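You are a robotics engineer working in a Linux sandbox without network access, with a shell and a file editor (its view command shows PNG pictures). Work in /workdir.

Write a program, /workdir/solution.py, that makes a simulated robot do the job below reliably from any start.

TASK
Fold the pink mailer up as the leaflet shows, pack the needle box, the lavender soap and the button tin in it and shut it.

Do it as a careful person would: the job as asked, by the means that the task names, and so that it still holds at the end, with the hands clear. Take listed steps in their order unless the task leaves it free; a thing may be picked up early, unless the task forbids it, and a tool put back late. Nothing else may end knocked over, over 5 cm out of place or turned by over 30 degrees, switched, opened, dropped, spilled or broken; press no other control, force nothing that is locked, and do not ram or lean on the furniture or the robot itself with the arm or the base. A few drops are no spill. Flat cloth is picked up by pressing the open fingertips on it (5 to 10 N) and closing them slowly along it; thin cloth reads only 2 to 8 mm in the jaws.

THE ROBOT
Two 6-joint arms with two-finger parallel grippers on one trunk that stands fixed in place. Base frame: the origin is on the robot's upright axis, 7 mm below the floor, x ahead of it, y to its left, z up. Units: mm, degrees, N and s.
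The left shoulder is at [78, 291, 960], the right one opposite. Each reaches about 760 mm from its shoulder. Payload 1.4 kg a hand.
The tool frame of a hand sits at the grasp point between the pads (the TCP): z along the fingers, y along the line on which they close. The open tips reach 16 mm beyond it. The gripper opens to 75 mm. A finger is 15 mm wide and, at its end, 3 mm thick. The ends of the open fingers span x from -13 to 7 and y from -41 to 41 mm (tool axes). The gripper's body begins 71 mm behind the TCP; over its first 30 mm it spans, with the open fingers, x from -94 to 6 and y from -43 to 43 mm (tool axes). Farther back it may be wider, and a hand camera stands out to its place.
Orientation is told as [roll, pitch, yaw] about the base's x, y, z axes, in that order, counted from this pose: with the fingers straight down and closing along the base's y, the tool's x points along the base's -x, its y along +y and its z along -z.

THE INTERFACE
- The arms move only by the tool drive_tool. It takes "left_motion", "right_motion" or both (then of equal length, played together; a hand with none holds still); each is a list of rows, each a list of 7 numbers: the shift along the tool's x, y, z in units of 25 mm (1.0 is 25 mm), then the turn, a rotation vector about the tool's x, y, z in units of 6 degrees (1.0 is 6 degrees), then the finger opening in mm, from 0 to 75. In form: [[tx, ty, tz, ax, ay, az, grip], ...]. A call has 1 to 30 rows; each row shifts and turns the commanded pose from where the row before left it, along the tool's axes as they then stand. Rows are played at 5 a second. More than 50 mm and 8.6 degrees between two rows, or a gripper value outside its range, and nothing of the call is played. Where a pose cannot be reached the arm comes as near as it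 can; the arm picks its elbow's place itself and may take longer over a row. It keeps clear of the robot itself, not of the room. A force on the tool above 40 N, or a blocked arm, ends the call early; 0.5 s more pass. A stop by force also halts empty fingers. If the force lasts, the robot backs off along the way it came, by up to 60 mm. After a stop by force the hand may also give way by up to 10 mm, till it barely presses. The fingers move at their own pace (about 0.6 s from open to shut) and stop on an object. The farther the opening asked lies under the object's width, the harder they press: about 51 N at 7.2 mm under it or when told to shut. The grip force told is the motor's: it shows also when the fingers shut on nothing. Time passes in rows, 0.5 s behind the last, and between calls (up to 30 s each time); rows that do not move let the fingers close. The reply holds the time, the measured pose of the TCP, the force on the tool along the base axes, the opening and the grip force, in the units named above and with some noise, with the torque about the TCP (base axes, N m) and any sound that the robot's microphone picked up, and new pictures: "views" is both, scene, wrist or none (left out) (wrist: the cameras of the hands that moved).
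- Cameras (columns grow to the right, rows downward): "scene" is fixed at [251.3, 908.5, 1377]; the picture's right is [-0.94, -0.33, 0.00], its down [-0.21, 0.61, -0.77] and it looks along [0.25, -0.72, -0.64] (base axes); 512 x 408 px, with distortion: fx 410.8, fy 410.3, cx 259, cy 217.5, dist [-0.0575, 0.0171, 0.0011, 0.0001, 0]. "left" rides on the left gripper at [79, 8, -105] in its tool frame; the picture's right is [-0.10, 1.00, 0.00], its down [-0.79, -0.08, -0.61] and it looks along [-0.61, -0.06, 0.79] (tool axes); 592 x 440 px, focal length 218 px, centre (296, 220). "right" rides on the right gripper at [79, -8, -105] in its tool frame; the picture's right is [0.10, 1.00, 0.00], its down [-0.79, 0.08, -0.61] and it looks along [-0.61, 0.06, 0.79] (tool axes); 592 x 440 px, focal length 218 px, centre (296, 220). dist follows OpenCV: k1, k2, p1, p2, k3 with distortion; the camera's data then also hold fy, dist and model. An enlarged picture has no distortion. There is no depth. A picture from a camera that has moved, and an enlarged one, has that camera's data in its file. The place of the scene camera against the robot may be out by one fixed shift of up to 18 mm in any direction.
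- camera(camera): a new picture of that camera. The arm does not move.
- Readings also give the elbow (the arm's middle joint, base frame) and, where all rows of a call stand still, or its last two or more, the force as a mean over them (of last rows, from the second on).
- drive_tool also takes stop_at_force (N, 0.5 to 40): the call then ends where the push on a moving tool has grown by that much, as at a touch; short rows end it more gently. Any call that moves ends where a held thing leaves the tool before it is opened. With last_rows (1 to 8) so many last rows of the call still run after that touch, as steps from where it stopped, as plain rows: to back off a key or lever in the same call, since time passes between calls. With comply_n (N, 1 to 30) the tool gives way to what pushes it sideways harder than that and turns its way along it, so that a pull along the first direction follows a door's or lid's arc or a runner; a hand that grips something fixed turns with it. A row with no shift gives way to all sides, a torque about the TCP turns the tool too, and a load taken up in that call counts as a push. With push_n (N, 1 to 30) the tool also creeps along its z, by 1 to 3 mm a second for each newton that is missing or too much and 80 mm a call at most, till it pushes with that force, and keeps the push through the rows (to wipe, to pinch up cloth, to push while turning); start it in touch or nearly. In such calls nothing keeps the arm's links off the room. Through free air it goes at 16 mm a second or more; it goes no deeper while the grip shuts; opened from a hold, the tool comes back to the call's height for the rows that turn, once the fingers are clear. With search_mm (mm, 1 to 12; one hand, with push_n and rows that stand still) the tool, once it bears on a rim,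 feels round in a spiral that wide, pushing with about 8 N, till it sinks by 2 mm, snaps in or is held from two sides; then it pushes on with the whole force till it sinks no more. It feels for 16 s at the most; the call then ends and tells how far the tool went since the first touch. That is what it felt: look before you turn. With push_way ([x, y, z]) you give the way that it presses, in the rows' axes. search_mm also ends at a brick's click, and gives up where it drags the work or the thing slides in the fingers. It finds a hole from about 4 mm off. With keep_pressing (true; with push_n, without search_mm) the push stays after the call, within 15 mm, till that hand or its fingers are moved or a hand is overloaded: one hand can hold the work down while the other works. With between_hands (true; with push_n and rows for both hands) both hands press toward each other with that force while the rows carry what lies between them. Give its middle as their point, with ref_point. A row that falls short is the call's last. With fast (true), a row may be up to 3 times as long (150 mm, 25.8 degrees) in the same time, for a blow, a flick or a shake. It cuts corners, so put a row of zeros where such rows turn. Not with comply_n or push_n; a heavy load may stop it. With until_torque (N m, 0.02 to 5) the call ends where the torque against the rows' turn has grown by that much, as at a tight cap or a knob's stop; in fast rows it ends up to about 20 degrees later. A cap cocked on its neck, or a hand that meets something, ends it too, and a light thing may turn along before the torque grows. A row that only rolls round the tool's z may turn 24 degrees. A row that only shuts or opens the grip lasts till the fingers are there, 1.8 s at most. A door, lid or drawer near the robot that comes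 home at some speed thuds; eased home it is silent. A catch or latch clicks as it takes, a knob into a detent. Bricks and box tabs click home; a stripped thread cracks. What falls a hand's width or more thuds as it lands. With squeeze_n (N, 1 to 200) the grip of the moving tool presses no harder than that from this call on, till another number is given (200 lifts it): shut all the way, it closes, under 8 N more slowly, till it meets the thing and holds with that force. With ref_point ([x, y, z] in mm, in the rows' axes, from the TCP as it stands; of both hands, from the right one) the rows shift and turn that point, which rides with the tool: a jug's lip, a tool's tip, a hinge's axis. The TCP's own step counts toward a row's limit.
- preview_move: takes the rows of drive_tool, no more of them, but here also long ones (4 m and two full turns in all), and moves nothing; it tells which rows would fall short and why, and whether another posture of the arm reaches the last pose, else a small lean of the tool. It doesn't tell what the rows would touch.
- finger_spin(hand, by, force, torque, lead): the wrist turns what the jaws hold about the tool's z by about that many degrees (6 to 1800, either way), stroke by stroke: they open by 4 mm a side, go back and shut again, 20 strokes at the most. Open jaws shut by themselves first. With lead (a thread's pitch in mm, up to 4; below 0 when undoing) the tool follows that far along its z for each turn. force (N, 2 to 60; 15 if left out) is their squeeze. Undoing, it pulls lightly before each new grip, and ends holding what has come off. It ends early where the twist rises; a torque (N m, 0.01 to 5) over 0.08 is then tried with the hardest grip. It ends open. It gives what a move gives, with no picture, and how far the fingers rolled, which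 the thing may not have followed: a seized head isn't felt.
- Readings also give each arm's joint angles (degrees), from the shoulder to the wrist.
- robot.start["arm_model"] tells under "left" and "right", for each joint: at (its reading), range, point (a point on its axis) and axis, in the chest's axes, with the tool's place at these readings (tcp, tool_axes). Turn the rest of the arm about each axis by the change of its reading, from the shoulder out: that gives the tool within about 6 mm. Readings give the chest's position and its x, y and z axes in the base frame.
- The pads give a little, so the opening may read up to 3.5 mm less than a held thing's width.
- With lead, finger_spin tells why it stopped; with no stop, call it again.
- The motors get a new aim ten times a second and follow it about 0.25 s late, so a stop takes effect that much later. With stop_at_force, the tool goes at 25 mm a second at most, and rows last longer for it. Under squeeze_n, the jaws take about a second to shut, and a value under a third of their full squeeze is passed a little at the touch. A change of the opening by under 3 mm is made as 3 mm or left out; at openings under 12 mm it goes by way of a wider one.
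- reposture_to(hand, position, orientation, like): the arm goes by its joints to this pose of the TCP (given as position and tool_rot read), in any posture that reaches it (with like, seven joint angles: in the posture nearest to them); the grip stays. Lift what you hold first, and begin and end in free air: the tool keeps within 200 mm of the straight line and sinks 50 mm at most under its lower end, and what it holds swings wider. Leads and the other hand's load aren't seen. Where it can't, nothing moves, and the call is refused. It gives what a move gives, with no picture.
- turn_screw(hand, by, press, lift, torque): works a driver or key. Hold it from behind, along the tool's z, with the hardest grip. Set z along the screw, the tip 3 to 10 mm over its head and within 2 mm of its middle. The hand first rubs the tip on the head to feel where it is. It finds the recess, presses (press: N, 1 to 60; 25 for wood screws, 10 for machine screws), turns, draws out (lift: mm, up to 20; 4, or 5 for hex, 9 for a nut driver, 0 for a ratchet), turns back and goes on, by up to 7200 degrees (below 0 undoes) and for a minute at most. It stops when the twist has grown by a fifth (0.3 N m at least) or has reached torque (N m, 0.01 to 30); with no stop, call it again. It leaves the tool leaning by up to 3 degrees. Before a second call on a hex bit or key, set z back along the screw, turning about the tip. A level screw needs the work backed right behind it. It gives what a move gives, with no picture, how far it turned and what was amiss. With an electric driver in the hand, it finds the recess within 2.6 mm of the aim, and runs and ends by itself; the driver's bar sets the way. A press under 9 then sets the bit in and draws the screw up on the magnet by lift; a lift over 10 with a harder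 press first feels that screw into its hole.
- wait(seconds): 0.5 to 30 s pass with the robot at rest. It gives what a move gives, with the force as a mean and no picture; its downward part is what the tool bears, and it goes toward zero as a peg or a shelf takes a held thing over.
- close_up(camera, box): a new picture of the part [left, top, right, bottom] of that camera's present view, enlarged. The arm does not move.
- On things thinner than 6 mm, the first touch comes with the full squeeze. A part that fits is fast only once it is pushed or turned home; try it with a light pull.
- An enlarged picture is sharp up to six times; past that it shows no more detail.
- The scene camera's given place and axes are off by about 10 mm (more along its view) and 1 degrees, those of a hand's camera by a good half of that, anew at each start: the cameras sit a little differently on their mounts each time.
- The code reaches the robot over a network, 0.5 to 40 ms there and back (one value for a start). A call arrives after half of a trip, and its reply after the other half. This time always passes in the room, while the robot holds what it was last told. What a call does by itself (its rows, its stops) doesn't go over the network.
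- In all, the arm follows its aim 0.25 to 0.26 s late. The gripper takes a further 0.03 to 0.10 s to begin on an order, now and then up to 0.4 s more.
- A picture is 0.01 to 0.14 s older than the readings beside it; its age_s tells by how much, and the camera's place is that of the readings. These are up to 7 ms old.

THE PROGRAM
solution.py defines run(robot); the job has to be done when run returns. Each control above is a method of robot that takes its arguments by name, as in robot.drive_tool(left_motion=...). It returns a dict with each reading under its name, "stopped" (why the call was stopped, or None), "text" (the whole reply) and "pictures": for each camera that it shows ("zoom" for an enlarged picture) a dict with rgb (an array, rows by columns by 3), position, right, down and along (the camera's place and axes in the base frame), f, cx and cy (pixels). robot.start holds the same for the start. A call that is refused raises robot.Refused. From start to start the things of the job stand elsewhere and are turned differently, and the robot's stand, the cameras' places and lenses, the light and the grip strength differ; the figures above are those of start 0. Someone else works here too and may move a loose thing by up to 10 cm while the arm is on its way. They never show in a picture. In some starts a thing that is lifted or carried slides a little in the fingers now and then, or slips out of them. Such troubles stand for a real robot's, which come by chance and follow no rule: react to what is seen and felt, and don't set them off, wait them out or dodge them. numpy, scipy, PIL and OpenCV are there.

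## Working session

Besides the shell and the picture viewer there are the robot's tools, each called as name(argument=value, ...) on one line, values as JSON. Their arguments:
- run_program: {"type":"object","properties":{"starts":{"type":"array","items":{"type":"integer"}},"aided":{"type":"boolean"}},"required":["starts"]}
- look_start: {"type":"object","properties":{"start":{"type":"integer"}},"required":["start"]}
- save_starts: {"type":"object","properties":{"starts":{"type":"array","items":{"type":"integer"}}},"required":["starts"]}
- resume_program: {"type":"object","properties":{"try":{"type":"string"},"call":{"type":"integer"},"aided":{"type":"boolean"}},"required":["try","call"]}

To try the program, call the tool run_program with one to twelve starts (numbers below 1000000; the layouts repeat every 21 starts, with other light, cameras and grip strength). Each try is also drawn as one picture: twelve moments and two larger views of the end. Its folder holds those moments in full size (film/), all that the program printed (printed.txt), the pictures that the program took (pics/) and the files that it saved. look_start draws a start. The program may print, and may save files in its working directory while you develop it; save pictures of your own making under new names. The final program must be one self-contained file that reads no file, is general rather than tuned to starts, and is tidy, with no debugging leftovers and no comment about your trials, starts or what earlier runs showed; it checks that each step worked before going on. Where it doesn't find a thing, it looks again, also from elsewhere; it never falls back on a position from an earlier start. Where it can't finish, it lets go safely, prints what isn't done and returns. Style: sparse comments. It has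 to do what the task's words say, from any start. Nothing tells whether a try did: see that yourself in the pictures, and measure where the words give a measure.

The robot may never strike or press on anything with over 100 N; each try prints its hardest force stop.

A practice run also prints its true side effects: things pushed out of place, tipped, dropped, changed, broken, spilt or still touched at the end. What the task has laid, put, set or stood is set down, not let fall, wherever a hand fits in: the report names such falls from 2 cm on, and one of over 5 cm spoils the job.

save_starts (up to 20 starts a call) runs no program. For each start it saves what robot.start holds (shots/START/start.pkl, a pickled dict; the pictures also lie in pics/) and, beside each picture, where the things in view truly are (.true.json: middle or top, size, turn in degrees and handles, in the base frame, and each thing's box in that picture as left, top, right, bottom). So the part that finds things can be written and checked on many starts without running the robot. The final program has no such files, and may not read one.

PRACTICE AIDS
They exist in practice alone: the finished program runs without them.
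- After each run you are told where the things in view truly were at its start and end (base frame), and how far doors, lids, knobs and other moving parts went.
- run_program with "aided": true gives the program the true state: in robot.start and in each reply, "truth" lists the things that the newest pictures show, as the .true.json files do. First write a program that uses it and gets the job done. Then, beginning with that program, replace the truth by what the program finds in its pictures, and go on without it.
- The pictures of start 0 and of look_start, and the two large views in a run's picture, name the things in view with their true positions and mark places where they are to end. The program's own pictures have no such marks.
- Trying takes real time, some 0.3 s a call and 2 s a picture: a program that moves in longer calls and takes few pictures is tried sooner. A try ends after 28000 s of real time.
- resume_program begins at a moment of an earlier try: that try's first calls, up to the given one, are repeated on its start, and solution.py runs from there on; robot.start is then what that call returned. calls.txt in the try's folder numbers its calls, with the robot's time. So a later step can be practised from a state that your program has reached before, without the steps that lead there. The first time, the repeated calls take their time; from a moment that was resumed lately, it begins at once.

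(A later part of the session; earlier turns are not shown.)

View /workdir/v/a.png

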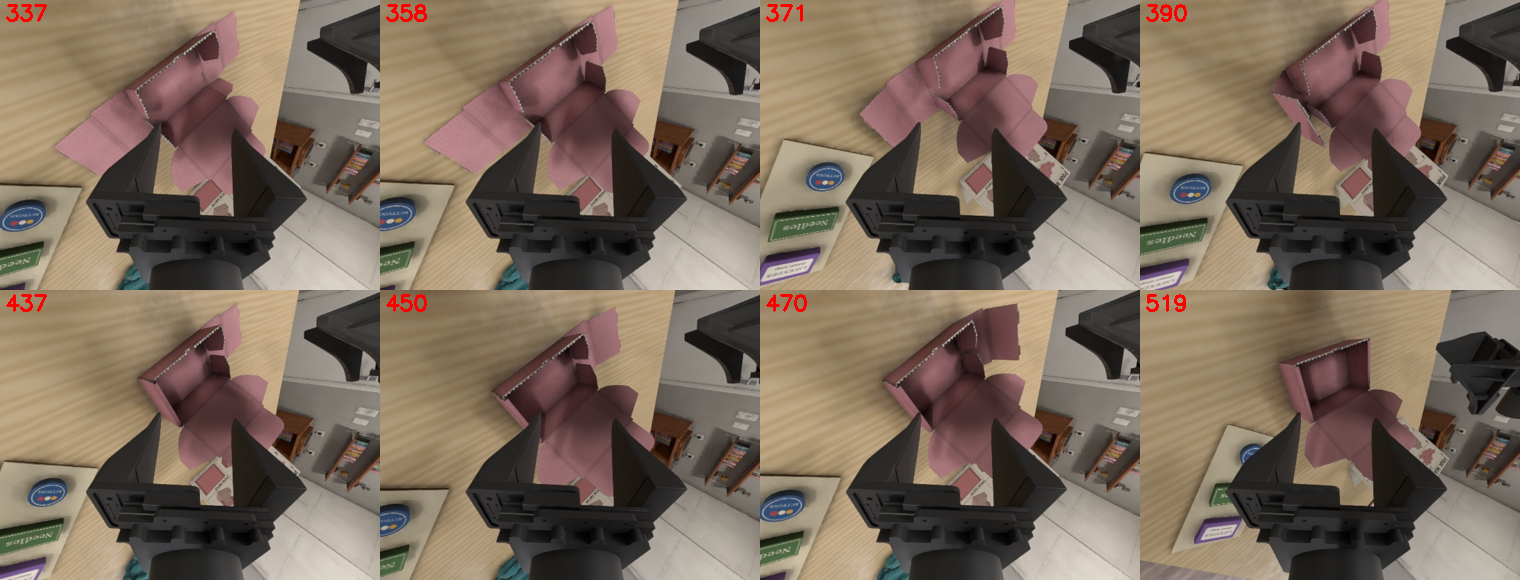

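```bash
cd /workdir && python3 - <<'E'
import pickle,glob,cv2,numpy as np
ims=[]
for f in ['over0527','over0561','over0598']:
    v=pickle.load(open(f'/workdir/runs/116_start0/{f}.views','rb'))[0];T=pickle.load(open(f'/workdir/runs/116_start0/{f}.pkl','rb'))['T']
    print(f,v['eye'].round(),[(k[:8],[round(c) for c in t['centre']],round(t['yaw'])) for k,t in T.items() if isinstance(k,str) and 'centre' in t and k not in('lid','tuck','front','back')])
    ims.append(cv2.resize(v['rgb'],(380,290))[...,::-1])
for n in (470,482,519):
    v=pickle.load(open(f'/workdir/runs/116_start0/look{n:04d}.views','rb'))[2];ims.append(cv2.resize(v['rgb'],(380,290))[...,::-1])
cv2.imwrite('v/a.png',np.vstack([np.hstack(ims[:3]),np.hstack(ims[3:])]))
E
sed -n '470,527p' runs/116_start0/calls.txt | cut -c1-60 | tr '\n' ';'
```

```text
over0527 [ 505. -345.  882.] [('pink mai', [412, 61, 748], -89), ('needle b', [570, -237, 763], -134), ('lavender', [633, -308, 763], -143), ('button t', [506, -166, 763], -138), ('narrow c', [570, -238, 751], -139)]
over0561 [ 545. -388.  894.] [('pink mai', [413, 61, 748], -89), ('needle b', [411, 115, 758], -177), ('lavender', [633, -308, 763], -143), ('button t', [506, -166, 763], -138), ('narrow c', [570, -238, 751], -139)]
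over0598 [ 405. -175.  923.] [('pink mai', [413, 60, 748], -89), ('needle b', [411, 115, 758], -177), ('lavender', [416, 9, 758], -179), ('button t', [506, -166, 763], -138), ('narrow c', [570, -238, 751], -139)]
470 1192.0 s close_up;471 1202.6 s drive_tool;472 1208.7 s drive_tool;473 1215.5 s drive_tool;474 1215.5 s camera;475 1216.6 s drive_tool;476 1218.8 s drive_tool;477 1222.3 s drive_tool;478 1229.1 s drive_tool;479 1229.8 s drive_tool;480 1229.9 s camera;481 1229.9 s camera;482 1229.9 s close_up;483 1242.0 s drive_tool;484 1245.0 s drive_tool;485 1249.4 s drive_tool;486 1250.1 s drive_tool;487 1254.7 s drive_tool;488 1254.7 s camera;489 1255.6 s drive_tool;490 1255.6 s camera;491 1257.1 s drive_tool;492 1257.1 s camera;493 1258.1 s drive_tool;494 1258.1 s camera;495 1262.0 s drive_tool;496 1263.4 s drive_tool;497 1263.4 s camera;498 1264.8 s drive_tool;499 1271.5 s drive_tool;500 1271.5 s camera;501 1274.1 s drive_tool;502 1274.1 s camera;503 1275.2 s drive_tool;504 1276.2 s drive_tool;505 1277.1 s drive_tool;506 1278.0 s drive_tool;507 1278.1 s camera;508 1280.0 s drive_tool;509 1280.0 s camera;510 1283.8 s drive_tool;511 1285.3 s drive_tool;512 1286.1 s reposture_to;513 1290.7 s drive_tool;514 1291.4 s reposture_to;515 1298.0 s drive_tool;516 1300.0 s drive_tool;517 1300.0 s camera;518 1300.0 s camera;519 1300.1 s close_up;520 1308.8 s drive_tool;521 1311.2 s drive_tool;522 1311.2 s camera;523 1311.2 s camera;524 1311.2 s close_up;525 1316.5 s drive_tool;526 1319.6 s drive_tool;527 1319.6 s camera;
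```

View /workdir/v/a.png

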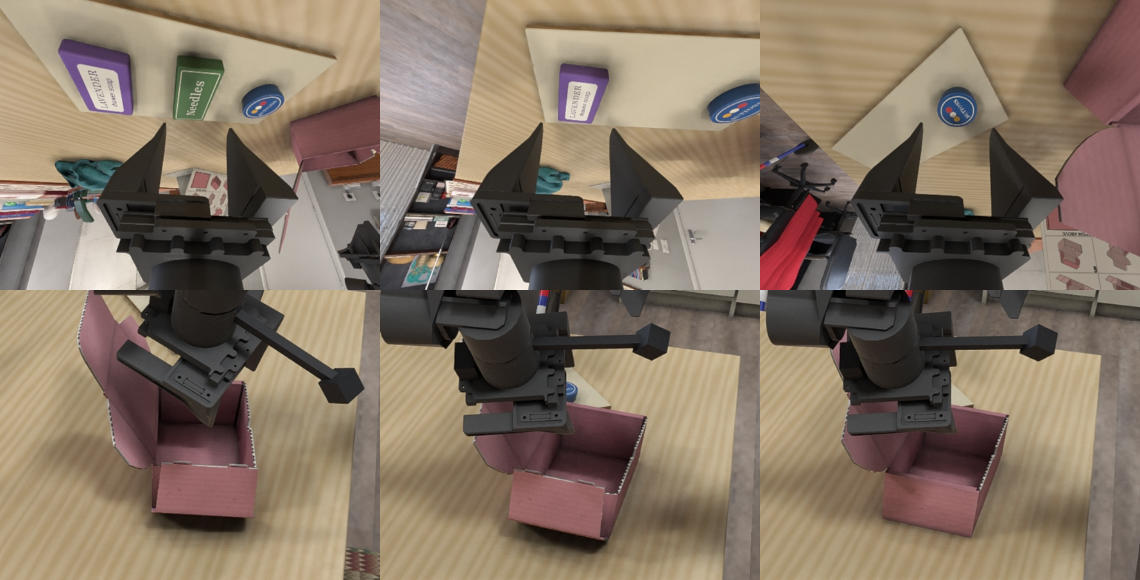

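```bash
cd /workdir && cat src/20_arm.py; sed -n '510,516p' runs/116_start0/calls.txt | cut -c1-300; grep -n "^\(49\|50\|51\)[0-9] " runs/116_start0/log.txt; grep -c reposture runs/116_start*/calls.txt
```

```text
# ---------------------------------------------------------------- arms

STIFFNESS = vec(80, 80, 80, 10, 10, 10)
TYPICAL_LAG, GEAR_LOSS = vec(0.37, 0.65, 0.6, 0.52, 0.7, 0.6), 0.16
TIP_MARKS = np.array([[3.0, -38.7, 14.5], [3.0, 38.7, 14.5]])


class Arm:
    """One arm. Its poses are true poses of the fingertips: joint offsets and friction are made up for."""

    def __init__(self, side, reply):
        self.side = side
        self.offsets = np.zeros(6)
        self.mount = np.zeros(6)
        self.lag, self.sag = TYPICAL_LAG.copy(), np.zeros(6)
        self.read(reply)
        self.grip, self.spot, self.load, self.unsure = 75, 0 * Z, 0, False
        self.restart()

    def read(self, reply):
        axes = Rotation.from_euler('xyz', reply[self.side + '_tool_rot'], degrees=True).as_matrix() @ DOWN
        self.reading = np.array(reply[self.side + '_position'], float) + axes @ TIP, axes
        self.q = solve(self.side, *self.reading)[0]
        self.felt = np.array(reply[self.side + '_contact_force'], float)
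        self.width = float(reply[self.side + '_width'])

    def restart(self):
        self.command = self.reading
        self.aim = self.pose
        self.push, self.way, self.trim = np.zeros(3), np.zeros(6), np.zeros(6)

    @property
    def pose(self):
        return chain(self.side, self.q + self.offsets)[:2]

    @property
    def tip(self):
        return self.pose[0]

    def pressing(self, way):
        """How hard the fingertips press one way, from how far they stand off their aim."""
        levers = torques(self.side, self.q, way)
        return self.push @ way + (self.aim[0] - self.tip) @ way / max(1000 * levers @ (levers / STIFFNESS), 4)

    def joints_for(self, tip, axes):
        q, slack = solve(self.side, tip, axes)
        q = q - self.offsets
        return q, np.minimum(slack + 2, np.minimum(q - JOINT_LOW, JOINT_HIGH - q).min(-1))

    def slack(self, tip, axes):
        return self.joints_for(tip, axes)[1]

    def plan(self, path):
        """One state for each row along waypoints that may name at, axes, push, spot, grip, evenly, step and rows."""
        (tip, axes), push, grip, way, trim = self.aim, self.push, self.grip, self.way, self.trim
        last, spot, states = self.joints_for(tip, axes)[0], self.spot, []
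        for point in path:
            shift, swing = point.get('at', tip) - tip, turn_of(axes.T @ point.get('axes', axes))
            more, opening, spot = point.get('push', push) - push, point.get('grip', grip), point.get('spot', spot)
            count = int(np.ceil(max(point.get('rows', 1), np.linalg.norm(shift) / point.get('step', 25),
                                    np.linalg.norm(swing) / 7.5)))
            for grip in np.linspace(grip if 'evenly' in point else opening, opening, count + 1)[1:]:
                tip, axes, push = tip + shift / count, axes @ turn(swing / count), push + more / count
                q, slack = self.joints_for(tip, axes)
                way = np.clip(way + (q - last) / 0.12, -1, 1)
                trim, last = trim * np.exp(-abs(q - last) / 2), q
                loads = torques(self.side, q, push, spot), own_weight(self.side, q)
                press, weight = np.degrees(loads / STIFFNESS)
                target = q + (self.lag + GEAR_LOSS * abs(press + weight)) * way + self.sag + trim + press
                if slack < 0:
                    raise Trouble(f'the {self.side} hand does not reach {tip.round()}')
                target = np.clip(target, np.maximum(JOINT_LOW + 0.7, [-180, -180, 20, -180, -180, -180]),
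                                 JOINT_HIGH - 0.7)
                states.append(dict(command=chain(self.side, target)[:2], aim=(tip, axes),
                                   push=push, grip=grip, spot=spot, way=way, trim=trim))
        return states

    def nudge(self):
        """Lean on the joints that stuck short of the aim."""
        error = self.joints_for(*self.aim)[0] - self.q
        off = abs(error) > vec(0.08, 0.08, 0.1, 0.15, 0.2, 0.5)
        leaning = np.sign(error) * self.way > 0.9
        self.trim = np.where(off, np.where(leaning, np.clip(self.trim + 0.7 * error, -1, 1), 0), self.trim)
        self.way = np.where(off, np.sign(error), self.way)


def row_toward(start, end):
    """The longest allowed row from one commanded pose toward another, and the pose that it ends in."""
    tcp, axes = start[0] - start[1] @ TIP, start[1]
    shift, swing = end[0] - end[1] @ TIP - tcp, turn_of(axes.T @ end[1])
    count = int(max(np.linalg.norm(shift) / 49, np.linalg.norm(swing) / 8.4)) + 1
    row = [*(axes.T @ shift / count / 25).tolist(), *(swing / count / 6).tolist()]
    axes = axes @ turn(swing / count)
    return row, end if count == 1 else (tcp + shift / count + axes @ TIP, axes)


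class Rig:
    """The robot: both arms and the cameras."""

    def __init__(self, robot):
        self.robot = robot
        self.robot = robot if isinstance(robot, Spy) else Spy(robot)  # DEBUG
        self.left, self.right = self.arms = Arm('left', robot.start), Arm('right', robot.start)
        self.scene_mount = np.zeros(6)
        self.reply, self.clicks = robot.start, 0

    def other(self, arm):
        return self.right if arm is self.left else self.left

    def take(self, reply):
        self.reply = reply
        self.clicks += str(reply.get('heard')).count('click')
        for arm in self.arms:
            arm.read(reply)

    def move(self, arm, *path, **options):
        self.move_together({arm: path}, **options)

    def move_together(self, paths, **options):
        plans = {arm: arm.plan(path) for arm, path in paths.items()}
        due, length = 0, max(len(plan) for plan in plans.values())
        while due < length:
            motion, numbers = {arm.side + '_motion': [] for arm in plans}, []
            while due < length and len(numbers) < 30:
                states = [plan[min(due, len(plan) - 1)] for plan in plans.values()]
                for arm, state in zip(plans, states):
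                    row, command = row_toward(arm.command, state['command'])
                    motion[arm.side + '_motion'].append(row + [float(state['grip'])])
                    vars(arm).update(state, command=command)
                numbers.append(due)
                due += all(arm.command is state['command'] for arm, state in zip(plans, states))
            self.take(self.robot.drive_tool(**motion, **options))
            stop = self.reply['stopped']
            hitch = stop or ''.join(self.reply[key] for key in self.reply if 'out of reach' in key)
            card_slid = 'left the tool' in hitch and not any(arm.load for arm in plans)
            for arm in (self.arms if stop else plans if hitch else ()):
                arm.command, arm.unsure = arm.reading, True
                if not card_slid:
                    arm.restart()
            if card_slid:
                due = numbers[min(int(re.search(r'row (\d+)|$', hitch)[1] or 30), len(numbers)) - 1]
                plans = {arm: plans.get(arm) or arm.plan([{}]) for arm in self.arms}
            elif hitch:
                raise Trouble(hitch)

    def confirm(self, arm):
        """A stop changes the robot's commanded pose: set it to a known one again."""
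        if arm.unsure:
            tip, axes = arm.command
            angles = Rotation.from_matrix(axes @ DOWN).as_euler('xyz', degrees=True)
            with contextlib.suppress(self.robot.Refused):
                self.take(self.robot.reposture_to(hand=arm.side, position=(tip - axes @ TIP).tolist(),
                                                  orientation=angles.tolist()))
                arm.unsure = False

    def settle(self, arm, within=1.2, tries=3):
        for _ in range(tries):
            if np.linalg.norm(arm.tip - arm.aim[0]) < within:
                return
            arm.nudge()
            self.move(arm, {})

    def view(self, arm=None, box=None):
        """A new picture from a hand's camera, or else from the scene camera."""
        name = arm.side if arm else 'scene'
        if box is None:
            picture = self.robot.camera(camera=name)['pictures'][name]
        else:
            picture = self.robot.close_up(camera=name, box=[int(edge) for edge in box])['pictures']['zoom']
        return View(picture, self, arm)


510 1283.8 s drive_tool
511 1285.3 s drive_tool
512 1286.1 s reposture_to
513 1290.7 s drive_tool
514 1291.4 s reposture_to
515 1298.0 s drive_tool
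516 1300.0 s drive_tool
62:490 .down l -77,16,48 e 3,-9,-3 F -4,-5,3 w39.7 i-=124
63:492 .down l -75,19,38 e 2,-6,-1 F -1,-1,4 w45.6 t-=10 i-=128
64:494 .down l -75,21,26 e 0,-4,-1 F -0,-0,4 w50.2 o-=89 i-=131
67:497 .down l -92,22,17 e 3,-4,4 F -2,-4,22 w15.0 [412, 61, 748] y-89 t-=87 i-=94
68:500 .a9.9 l -94,22,23 e 1,-4,-4 F -0,1,0 w10.3 
69:502 .a9.6 l -95,23,23 e 0,-3,-3 F -0,-0,-3 w9.7 
70:507 .hard l -97,17,9 e -2,-9,-3 F -0,-4,31 w9.5 back=89 t-=90 i-=90
71:509 .open l -94,17,10 e 1,-9,-3 F 0,-4,30 w15.4 
runs/116_start0/calls.txt:5
runs/116_start1/calls.txt:4
runs/116_start10/calls.txt:1
runs/116_start11/calls.txt:5
runs/116_start12/calls.txt:5
runs/116_start14/calls.txt:0
runs/116_start16/calls.txt:6
runs/116_start20/calls.txt:8
runs/116_start3/calls.txt:6
runs/116_start6/calls.txt:0
runs/116_start7/calls.txt:2
runs/116_start9/calls.txt:9
```

```bash
cd /workdir && ls runs/116_start0/pics | grep png | sed -n '1,400p' | tr '\n' ' ' | cut -c1-300; ls runs/116_start0/pics | grep png | wc -l; grep -c "camera\|close_up" runs/116_start0/calls.txt; awk '/camera|close_up/{n++; if($1>=474&&$1<=524) printf "%d:%d ",$1,n}' runs/116_start0/calls.txt
```

```text
000_left.png 000_right.png 000_scene.png 001_scene.png 002_left.png 003_right.png 005_scene.png 006_scene.png 009_left.png 012_left.png 017_left.png 020_left.png 026_right.png 029_right.png 032_right.png 035_right.png 039_right.png 042_right.png 045_right.png 058_left.png 059_right.png 060_zoom.png 
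228
225
474:120 480:121 481:122 482:123 488:124 490:125 492:126 494:127 497:128 500:129 502:130 507:131 509:132 517:133 518:134 519:135 522:136 523:137 524:138 
```

```bash
cd /workdir && F=$(ls runs/116_start0/pics/*.png | sed -n '123,139p'); echo $F | tr ' ' '\n' | xargs -n1 basename | tr '\n' ' '; python3 mont.py v/a.png 4 0.6 $(echo $F | tr ' ' '\n' | sed -n '1p;2p;3p;5p;9p;13p;14p;15p')
```

```text
529_scene.png 535_left.png 536_right.png 537_zoom.png 543_left.png 545_left.png 547_left.png 549_left.png 552_left.png 555_left.png 557_left.png 562_left.png 565_left.png 573_left.png 574_right.png 575_zoom.png 578_left.png 
```

View /workdir/v/a.png

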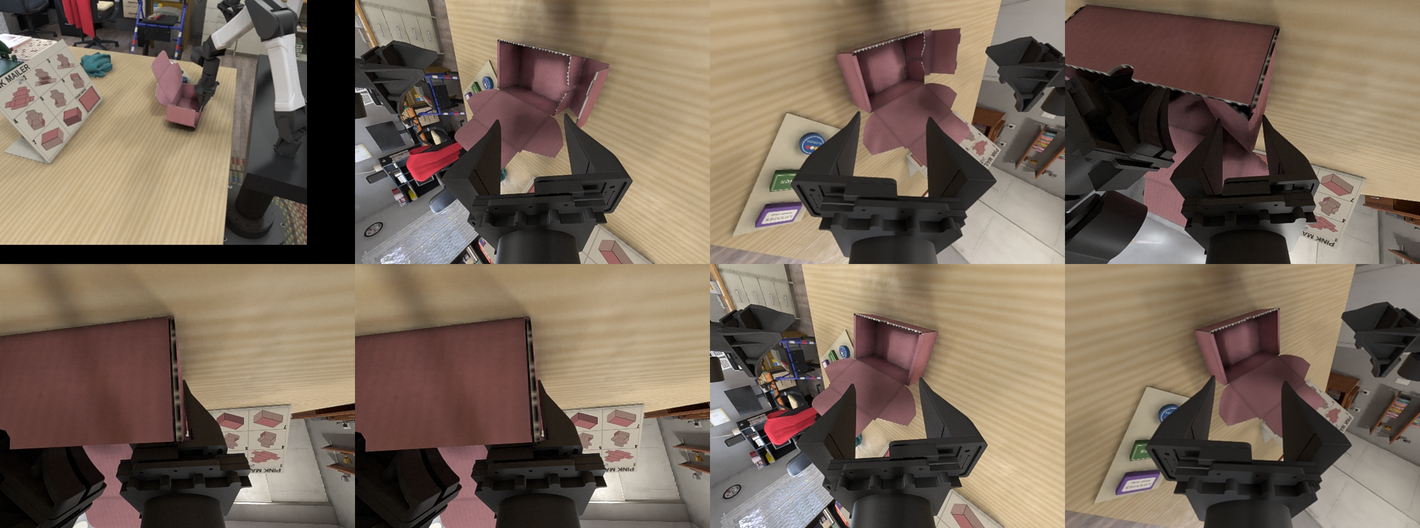

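```bash
cd /workdir && F=$(ls runs/116_start0/pics/*.png | sed -n '136,142p'); echo $F | tr ' ' '\n' | xargs -n1 basename | tr '\n' ' '; python3 mont.py v/a.png 4 0.6 $F; for f in $F; do python3 -c "
import json;d=json.load(open('${f%.png}.json'));print([round(x) for x in d['position']],[round(x,2) for x in d['along']])"; done; grep -n "def watching" -A14 src/55_strokes.py; grep -n "PARKED" src/*.py | head -3; cat runs/116_start0/printed.txt | tail -5
```

```text
573_left.png 574_right.png 575_zoom.png 578_left.png 579_right.png 580_zoom.png 583_right.png [314, 263, 1057] [0.61, -0.44, -0.66]
[312, -137, 1056] [0.62, 0.42, -0.66]
[251, 908, 1377] [0.25, -0.72, -0.64]
[297, -16, 1008] [0.6, -0.21, -0.77]
[342, -275, 1048] [0.56, 0.16, -0.81]
[251, 908, 1377] [0.25, -0.72, -0.64]
[501, -347, 877] [0.49, 0.78, -0.4]
183:def watching(shape, arm, target, slant):
184-    """A stroke's point from which a hand's camera looks down on a target, at some slant from that hand's side."""
185-    way = unit(slant * vec(0.55, -0.8 * np.sign(SHOULDER[arm.side][1]), 0) - Z)
186-    gaze = unit(GAZE + 0.12 * slant * X)
187-    return dict(at=lambda tools: target - tools @ (EYE + (290 + 70 * slant) * gaze), shape=shape, options=ATTITUDES, grip=38,
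188-                room=30, wish=lambda tools: (angle_to(tools @ gaze, way) / 9) ** 2 + 2 * (1 + tools[..., 0, 0]))
189-
190-
191-def upright(tools):
192-    return (angle_to(tools[..., 2], -Z) / 22) ** 2 + (tools[..., 2, 1] / 0.3) ** 2
193-
194-
195-def pins(shape, spots, force=14, **more):
196-    """Holds that press the shut fingertips on some spots of the flat card."""
197-    return [dict(at=shape.at(*spot, CARD / 2), push=-force * Z, shape=shape, wish=upright, **more) for spot in spots]
src/50_survey.py:5:PARKED = {'left': vec(25, 5, 95, 70, 0, 0), 'right': vec(-25, 5, 95, 70, 0, 0)}
src/50_survey.py:43:    rig.move(arm, *by_joints(arm, PARKED[arm.side]))
src/50_survey.py:50:    rig.move_together({arm: by_joints(arm, PARKED[arm.side]) for arm in rig.arms})
The mailer is folded, packed and shut.
DONE
```

View /workdir/v/a.png

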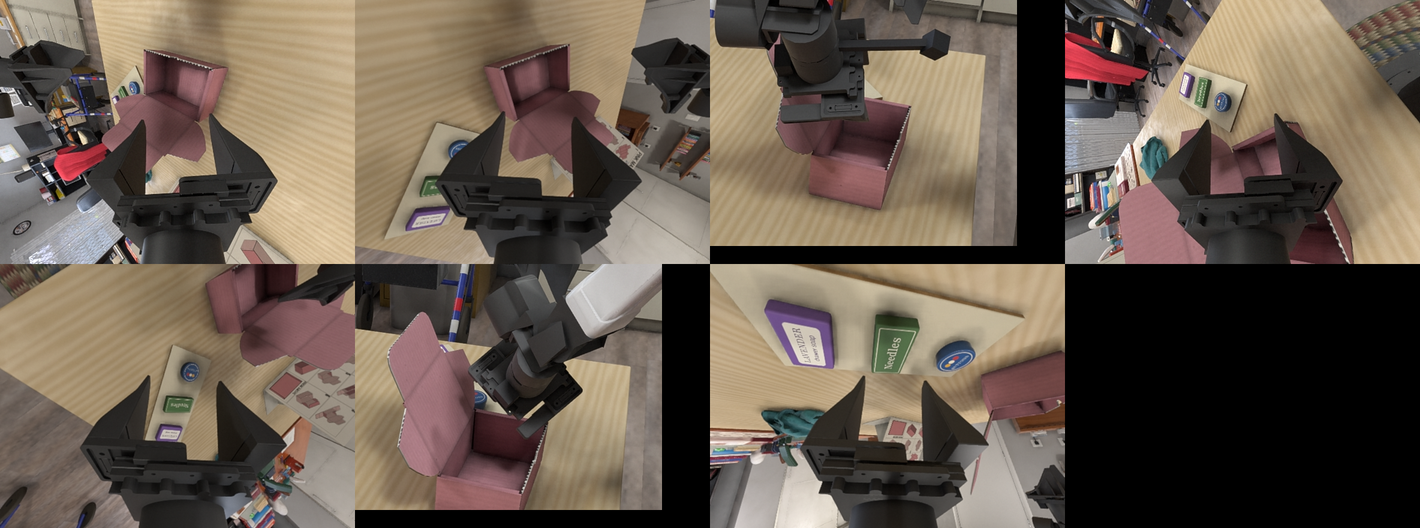

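```bash
cd /workdir && python3 - <<'E'
import json,glob,cv2,numpy as np
for f in sorted(glob.glob('runs/116_start0/pics/*_right.png')):
    d=json.load(open(f[:-4]+'.json'));im=cv2.imread(f).astype(int);b,g,r=im[...,0],im[...,1],im[...,2]
    m=((b>r+35)&(b>g+15)&(g>r+10)).astype(np.uint8);n,l,s,c=cv2.connectedComponentsWithStats(m);out=[]
    for i in range(1,n):
        if s[i,4]<40: continue
        w=np.array(d['along'])+(c[i][0]-296)/218*np.array(d['right'])+(c[i][1]-220)/218*np.array(d['down'])
        p=d['position']+w*(765-d['position'][2])/w[2]
        if w[2]<0 and 250<p[0]<700 and -400<p[1]<0: out.append(p[:2].round())
    if out: print(f[-13:-10],*out,end='; ')
E
```

```text
000 [ 328. -134.]; 003 [ 328. -134.]; 029 [ 359. -119.]; 032 [ 370. -127.]; 035 [ 365. -130.]; 039 [ 361. -138.]; 042 [ 350. -144.]; 045 [ 359. -129.]; 059 [ 374. -109.] [ 373. -117.]; 093 [ 370. -142.]; 095 [ 369. -144.] [ 362. -139.]; 103 [ 369. -126.]; 105 [ 375. -130.]; 107 [ 355. -129.] [ 360. -129.]; 114 [ 359. -138.]; 116 [ 349. -144.]; 118 [ 359. -128.]; 157 [ 365. -125.] [ 369. -125.]; 178 [ 366. -126.] [ 369. -126.]; 199 [ 386. -106.]; 221 [ 372. -115.] [ 370. -122.]; 242 [ 371. -115.] [ 369. -122.]; 253 [430. -96.]; 287 [ 460. -140.]; 307 [ 460. -141.]; 318 [ 492. -158.] [ 503. -155.]; 329 [ 509. -174.] [ 521. -172.]; 353 [ 519. -161.]; 364 [ 513. -161.] [ 523. -163.]; 385 [ 524. -165.]; 407 [ 521. -148.] [ 528. -163.]; 421 [ 517. -161.]; 441 [ 519. -162.]; 489 [ 522. -163.]; 503 [ 531. -160.]; 523 [ 524. -164.]; 536 [ 510. -158.]; 574 [ 504. -163.]; 579 [ 491. -150.] [ 498. -162.]; 583 [ 497. -187.] [ 497. -169.]; 584 [ 497. -186.] [ 497. -169.]; 590 [ 498. -186.] [ 498. -169.]; 595 [ 544. -161.]; 596 [ 543. -160.]; 603 [ 550. -165.]; 604 [ 549. -165.]; 608 [ 511. -160.]; 613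 [ 494. -174.]; 618 [ 504. -195.] [ 497. -172.]; 619 [ 504. -194.] [ 497. -172.]; 625 [ 504. -191.] [ 497. -172.]; 630 [ 529. -174.]; 631 [ 529. -174.]; 638 [ 527. -172.]; 639 [ 530. -174.]; 646 [ 511. -160.]; 652 [ 504. -157.]; 656 [ 492. -162.] [ 503. -159.]; 657 [ 492. -162.] [ 503. -159.]; 663 [ 533. -154.] [ 548. -148.]; 
```

```bash
cd /workdir && cat exp/sim.py | head -60; cat src/50_survey.py | sed -n 48,81p; python3 - <<'E'
import json
d=json.load(open('/workdir/shots/0/pics/000_scene.true.json'))
L=d if isinstance(d,list) else d.get('things',d)
print([t for t in L if 'board' in t['name']])
E
```

```text
# kinematic walk through the job from a saved state (no physics)
exec(open('/workdir/exp/tv.py').read().split("if __name__")[0])
DRY=True
class Fake:
    class Refused(Exception): pass
    def __init__(s):
        s.start=pickle.load(open('/workdir/shots/19/start.pkl','rb'));s.r=dict(s.start);s.t=0;s.P={}
    def drive_tool(s,**k):
        for h in s.P:
            for row in k.get(h+'_motion',[]):
                p,R=s.P[h];s.P[h]=[p+R@np.array(row[:3])*25,R@turn(np.array(row[3:6])*6)];s.r[h+'_width']=row[6]
            s.r[h+'_position']=s.P[h][0];s.r[h+'_tool_rot']=Rotation.from_matrix(s.P[h][1]@DOWN).as_euler('xyz',degrees=True)
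        s.t+=.5+.2*len(k.get('left_motion') or k.get('right_motion'));s.r['t']=s.t
        return dict(s.r)
Rig.view=lambda *a,**k:None
real_locate,real_outline=locate,outlines_of
locate=outlines_of=lambda *a:True
Job.carry=lambda H,arm,thing,p:(setattr(arm,'load',50),H.approach(arm,dict(p,grip=0)),setattr(arm,'load',0))
follow=lambda v,s,w:(s[0],1)
_fitted=fitted
fitted=lambda v,m,s:m if v[0] is None else _fitted(v,m,s)
Hands.see=lambda *a:1
def adopt(rig):
    for a in rig.arms: rig.robot.robot.P[a.side]=[a.command[0]-a.command[1]@TIP,a.command[1]]
def fake_job(path):
    H=resume(Fake(),path);adopt(H.rig);return H
STEPS=[('start_lid',),('start_front',),('fold_front',),('stand_lid',),('fold_back',),*[('fold_ear',w,s) for s in(1,-1) for w in('front','back')],('start_side',1),('start_side',-1),
  *[(n,s) for s in(1,-1) for n in('raise_side','roll_side')],('pack',0),('pack',1),('pack',2),('fold_tuck',),*[(n,s) for s in(1,-1) for n in('start_wing','fold_wing')],('raise_lid',),('tuck_in',),('press_lid',)]
def why(H,strokes,holds=()):
    for i,pts in enumerate(strokes):
        for arm in H.rig.arms: print('  ',i,arm.side,[round(min(H.planner.stroke(arm,pts[:k+1])[0],99)) for k in range(len(pts))],[round(min(H.planner.stroke(arm,[p])[0],99)) for p in pts])
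    for arm in H.rig.arms: print('   holds',arm.side,[round(min(H.planner.stroke(arm,[p])[0],99)) for p in holds])
_prep=Hands.prepare
def _prepare(H,recipe,*a):
    H.recipe=recipe;return _prep(H,recipe,*a)
Hands.prepare=_prepare
def options(H,pts,arm,every=1):
    for p in pts:
        ax=p['options'][::every];at=p['at'](ax) if callable(p['at']) else np.tile(p['at'],(len(ax),1));q,sl=arm.joints_for(at,ax);g=p.get('grip',0)
        lack=H.planner.crowding(arm,q,g,[p['shape']],[],p.get('touch',()));w=p['wish'](ax)
        print(''.join(' ' if c>25 else 'x' if s<3.5 else '#' if l>9 else str(int(max(l,0))) for s,l,c in zip(sl,lack,w)))
Arm.tip=property(lambda a:a.aim[0])
    """Find the flat blank, from more places if need be."""
    views = [rig.view(), *map(rig.view, rig.arms)]
    rig.move_together({arm: by_joints(arm, PARKED[arm.side]) for arm in rig.arms})
    for arm in None, *rig.arms:
        views += tour(rig, arm, lookouts(arm, vec(420, arm.tip[1] / 2, USUAL_TABLE), 3)) if arm else [rig.view()]
        blank, seen = find_blank(views, USUAL_TABLE)
        if seen > 0.55:
            return blank
    raise Trouble('the mailer is not to be seen')


def survey(rig, guess, things, count):
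    """Calibrate both arms and all cameras on the flat blank; returns it and a chart of the table round it."""
    views = [rig.view()]
    for arm in rig.arms:
        views += tour(rig, arm, lookouts(arm, guess.at(0, 60, 0), count))
    blank = find_blank(views[1:], guess.centre[2])[0]
    postures = [arm.joints_for(*arm.aim)[0] for arm in rig.arms]
    error, seen = calibrate(rig, views, blank)
    print('   calibrate %.2f %.2f' % (error, seen))  # DEBUG
    for arm, q in zip(rig.arms, postures):
        arm.aim = chain(arm.side, q + arm.offsets)[:2]
    if error > 1.3 or seen < 0.6:
        raise Trouble('the pictures of the mailer do not agree')
    Table(views, blank, things)
    for x, y in np.median([thing.middle[:2] for thing in things], 0), (500, -100), (400, -400), (450, 450):
        arm = rig.left if y > 200 else rig.right
        views += tour(rig, arm, lookouts(arm, vec(x, y, blank.table), 3))
        table = Table(views, blank, things)
        if all([locate(thing, views[2 * count + 1:], 60) for thing in things]):
            table.views = views  # DEBUG
            return blank, table
    raise Trouble('not all three things are to be seen')

[{'name': 'narrow cream board', 'centre': [448.0, -164.0, 751.0], 'size': [130.0, 290.0, 8.0], 'yaw': -111.0, 'tilt': 0, 'foot_top_z': [747.0, 755.0], 'box': [272, 118, 375, 168]}]
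```

```bash
cd /workdir && cat > exp/charts.py <<'E'
exec(open('/workdir/exp/sim.py').read())
import glob,json
def board(s):
    for f in glob.glob(f'/workdir/shots/{s%21}/pics/*.true.json'):
        d=json.load(open(f));L=d if isinstance(d,list) else d.get('things',d)
        for t in L:
            if 'board' in t['name']: return t
ims=[]
for d in sorted(sum([glob.glob(f'/workdir/runs/{r}') for r in sys.argv[1:]],[])):
    f=sorted(glob.glob(d+'/survey*.views'))
    if not f: continue
    f=f[-1];n=int(f[-10:-6]);s=int(d.split('start')[1]);H=fake_job(d.split('/')[-1]+f'/{n}');b=board(s)
    T=Table(load_views(H.rig,f),H.mailer,things_to_pack())
    C=np.array([to_own(H,vec(*b['centre'])+turn(Z*b['yaw'])@vec(65*i,145*j,0)) for i,j in((1,1),(1,-1),(-1,-1),(-1,1))])
    print(s,T.low[cells(C)].round(),T.low[cells((C+np.roll(C,1,0))/2)].round())
    im=np.dstack([np.where(T.low<=0,255,np.where(T.low<15,90,0))]*3).astype(np.uint8);im[T.tall<=0]=(255,128,0);im=cv2.resize(im,None,fx=2,fy=2,interpolation=0)
    cv2.polylines(im,[(np.array(cells(C)).T[:,::-1]*2).astype(np.int32)],1,(0,0,255));c=np.array(cells(C.mean(0)))*2;c=np.clip(c,120,[380,680]);im=im[c[0]-120:c[0]+120,c[1]-120:c[1]+120].copy();cv2.putText(im,str(s),(5,20),0,.7,(0,255,0),2);ims.append(im)
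while len(ims)%6: ims.append(ims[0]*0)
cv2.imwrite('/workdir/v/a.png',np.vstack([np.hstack(ims[i:i+6]) for i in range(0,len(ims),6)]))
E
OMP_NUM_THREADS=1 python3 exp/charts.py '116_*'
```

```text
0 [-2.  9.  9. 12.] [-2. -2.  4.  2.]
1 [12.  2.  4. 12.] [ 2. -2. -2. -2.]
10 [2. 7. 9. 7.] [-2. -2.  2.  4.]
11 [12.  9.  7.  9.] [ 2.  2. -2. -2.]
12 [15.  2.  7. 21.] [ 9. -2. -2.  6.]Traceback (most recent call last):
  File "/workdir/exp/charts.py", line 14, in <module>
    C=np.array([to_own(H,vec(*b['centre'])+turn(Z*b['yaw'])@vec(65*i,145*j,0)) for i,j in((1,1),(1,-1),(-1,-1),(-1,1))])
                              ~^^^^^^^^^^
TypeError: 'NoneType' object is not subscriptable
```

View /workdir/v/a.png

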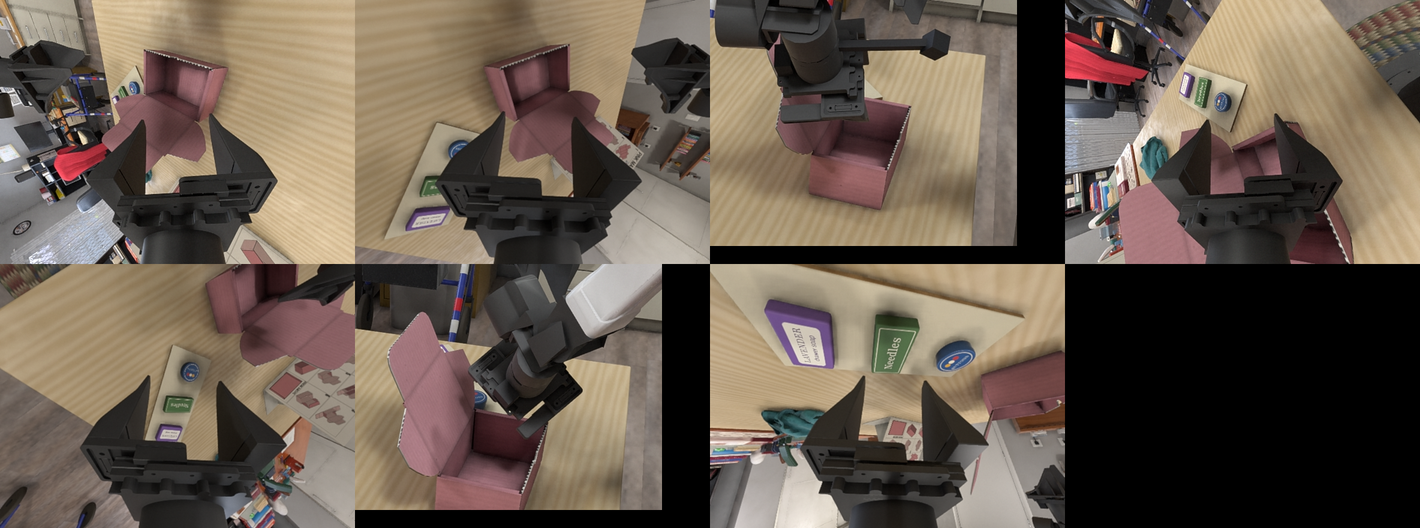

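```bash
cd /workdir && python3 - <<'E'
import sys;sys.path.insert(0,'exp')
from ed import *
sub('src/42_table.py',"""        taken = ndimage.binary_opening(top & ~wood & ~covered, iterations=4)
""","""        strange = top & ~wood & ~covered
        taken = ndimage.binary_dilation(ndimage.binary_opening(strange, iterations=4), np.ones((3, 3)), 3, strange)
""")
sub('src/42_table.py',"cv2.medianBlur(median, 5)","cv2.medianBlur(median, 3)")
sub('exp/charts.py',"    T=Table(load","    if not b: continue\n    T=Table(load")
E
./build.sh exp/full.py; OMP_NUM_THREADS=1 python3 exp/charts.py '116_*' '104_start1[3578]' '104_start[2458]'
```

```text
13 [ 9.  9. -2. -2.] [-2.  6. -2. -2.]
15 [10.  7.  4. -2.] [-2.  6.  2. -2.]
4 [ 7.  2. -2.  7.] [ 6. -2. -2. -2.]
0 [-2.  7.  7.  4.] [-2. -2.  4.  2.]
1 [12. -2. -2.  7.] [ 2. -2. -2. -2.]
10 [-2.  2.  7.  2.] [-2. -2.  2.  4.]
11 [ 7.  4. -2.  2.] [ 2.  2. -2. -2.]
12 [ 7. -2.  6. 12.] [ 9. -2. -2.  6.]
20 [14.  4. -2. 14.] [12.  2. -2. -2.]
9 [ 7. 11. -2. -2.] [-2.  7. -2. -2.]
```

View /workdir/v/a.png

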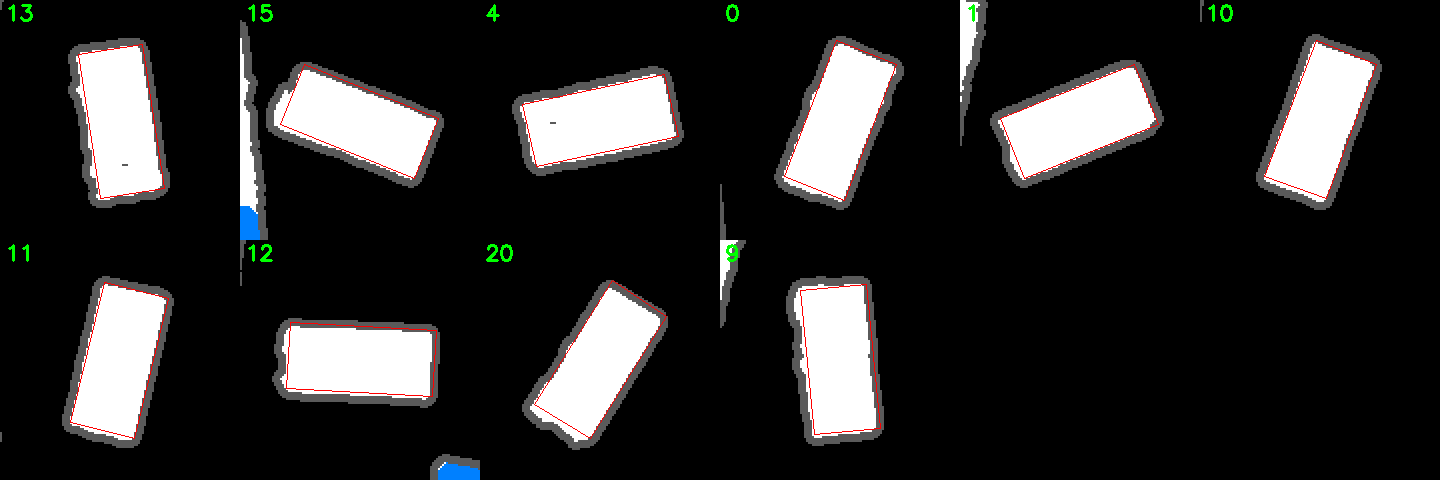

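```bash
cd /workdir && python3 - <<'E'
import sys;sys.path.insert(0,'exp')
from ed import *
sub('src/42_table.py',"pixels = view.project(grid)\n            tones, clear = view.sample(pixels), view.clear(pixels)\n            if (clear &","pixels = view.project(grid + BOARD * Z)\n            tones, clear = view.sample(pixels), view.clear(pixels)\n            if (clear &")
sub('src/42_table.py',"np.maximum(15 - room","np.maximum(18 - room")
E
./build.sh exp/full.py; OMP_NUM_THREADS=1 python3 exp/charts.py '116_*' '104_start1[3578]' '104_start[2458]'; ./lg.sh 116 6 'start_side 1';  ./lg.sh 116 14; grep -A3 "start_side -1" runs/116_start6/log.txt | head -20
```

```text
13 [7. 7. 4. 2.] [-2.  6.  2.  4.]
15 [11.  2.  2.  2.] [-2.  4. -2.  2.]
4 [4. 4. 7. 4.] [ 4. -2. -2.  2.]
0 [2. 7. 4. 4.] [-2.  2.  2.  2.]
1 [12.  4.  9.  6.] [ 2. -2. -2.  2.]
10 [6. 6. 2. 4.] [-2. -2.  2.  2.]
11 [4. 4. 4. 7.] [ 2.  2.  2. -2.]
12 [7. 4. 4. 9.] [ 2.  2. -2.  2.]
20 [ 6.  2.  6. 10.] [ 4. -2. -2. -2.]
9 [9. 4. 7. 2.] [-2.  2. -2. -2.]
--- runs/116_start6
>> start_side 1 plan 9 r == 352 [396, 22] y-85 front=84 i+=27
>> raise_side 1 plan 6 r == 371 [396, 21] y-85 o+=44 t+=4 i+=46
>> roll_side 1 plan 14 r |== 415 [394, 22] y-85 be-=79
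>> start_side -1 plan 9 l == 429 [395, 17] y-85 back=88 ~ tuck=9(4)
>> start_side -1 plan 9 l == 442 
>> start_side -1 B None 3 29|plan 9 l == 455 
>> start_side -1 B None 3 29|plan 9 l == 468 |Stopped: start_side keeps failing Not done: folding the mailer up, packing the needle box, packing the lavender soap, packing the button tin, shutting the mailer|DONE|
--- runs/116_start14
 calibrate 0.46 0.75|bias [-7 2.9 0.6] -0.2 [324 328.9 745.6] y-72.2 things [0.8 0.8 -5 ] -0 [-0.8 -1.6 -1.7] 1 [-0.5 -0.1 -1.2] -82|B [395 230 -20] 19 1|S [282 288 -45] 24 l|== 45 [288, 272] y-47 |plan 19 l calibrate 0.60 0.80|bias [-16.5 5.7 -1.2] 0.7 [271.5 277.7 743.8] y-46.3 things [-2.1 -3.1 -1 ] -1 [-1.5 -4.5 1.3] 0 [-0.7 -1.6 1.3] -68
>> start_lid plan 19 l == 111 [284, 270] y-44 lid=13
>> start_front plan 5 l == 130 [284, 269] y-44 t7 front=7 back=7 ~ front=21(7) back=-0(7)
>> fold_front B [410 215 -25] 7 1|S [262 284 -42] 1 l|== 139 [279, 278] y-41 t7 lid=15 ~ front=19(7) back=-0(6)|S [263 272 -40] 16 l|== 149 [281, 267] y-40 t7 ~ front=20(7) back=0(6)|S [266 261 -38] 21 l|== 161 [284, 258] y-39 t6 ~ front=19(7) back=0(6)|S [261 273 -36] 1 l|== 171 [278, 265] y-37 t6 ~ front=19(8) back=0(6)|S [254 279 -34] 1 l|== 181 [272, 271] y-35 t6 ~ front=18(8) back=0(6)|S None 28 None|TROUBLE the hands do not reach|== 187 ~ front=18(8) back=0(6)
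>> fold_front B [410 215 -25] 7 1|S None 28 None|TROUBLE the hands do not reach|== 193 ~ front=18(8) back=0(6)
>> fold_front B [395 215 -20] 7 1|S None 28 None|TROUBLE the hands do not reach|== 199 ~ front=18(8) back=1(6)
>> fold_front B [410 215 -25] 7 1|S None 28 None|TROUBLE the hands do not reach|== 205 ~ front=18(8) back=1(6)|Stopped: fold_front keeps failing Not done: folding the mailer up, packing the needle box, packing the lavender soap, packing the button tin, shutting the mailer|DONE|
>> start_side -1 plan 9 left == 429 [395, 17, 743] y-85 back=88 ~ tuck=9(4)
>> start_side -1 plan 9 left == 442 
>> start_side -1    best pose None 3 29
plan 9 left == 455 
>> start_side -1    best pose None 3 29
plan 9 left == 468 
Stopped: start_side keeps failing. Not done: folding the mailer up, packing the needle box, packing the lavender soap, packing the button tin, shutting the mailer
DONE
```

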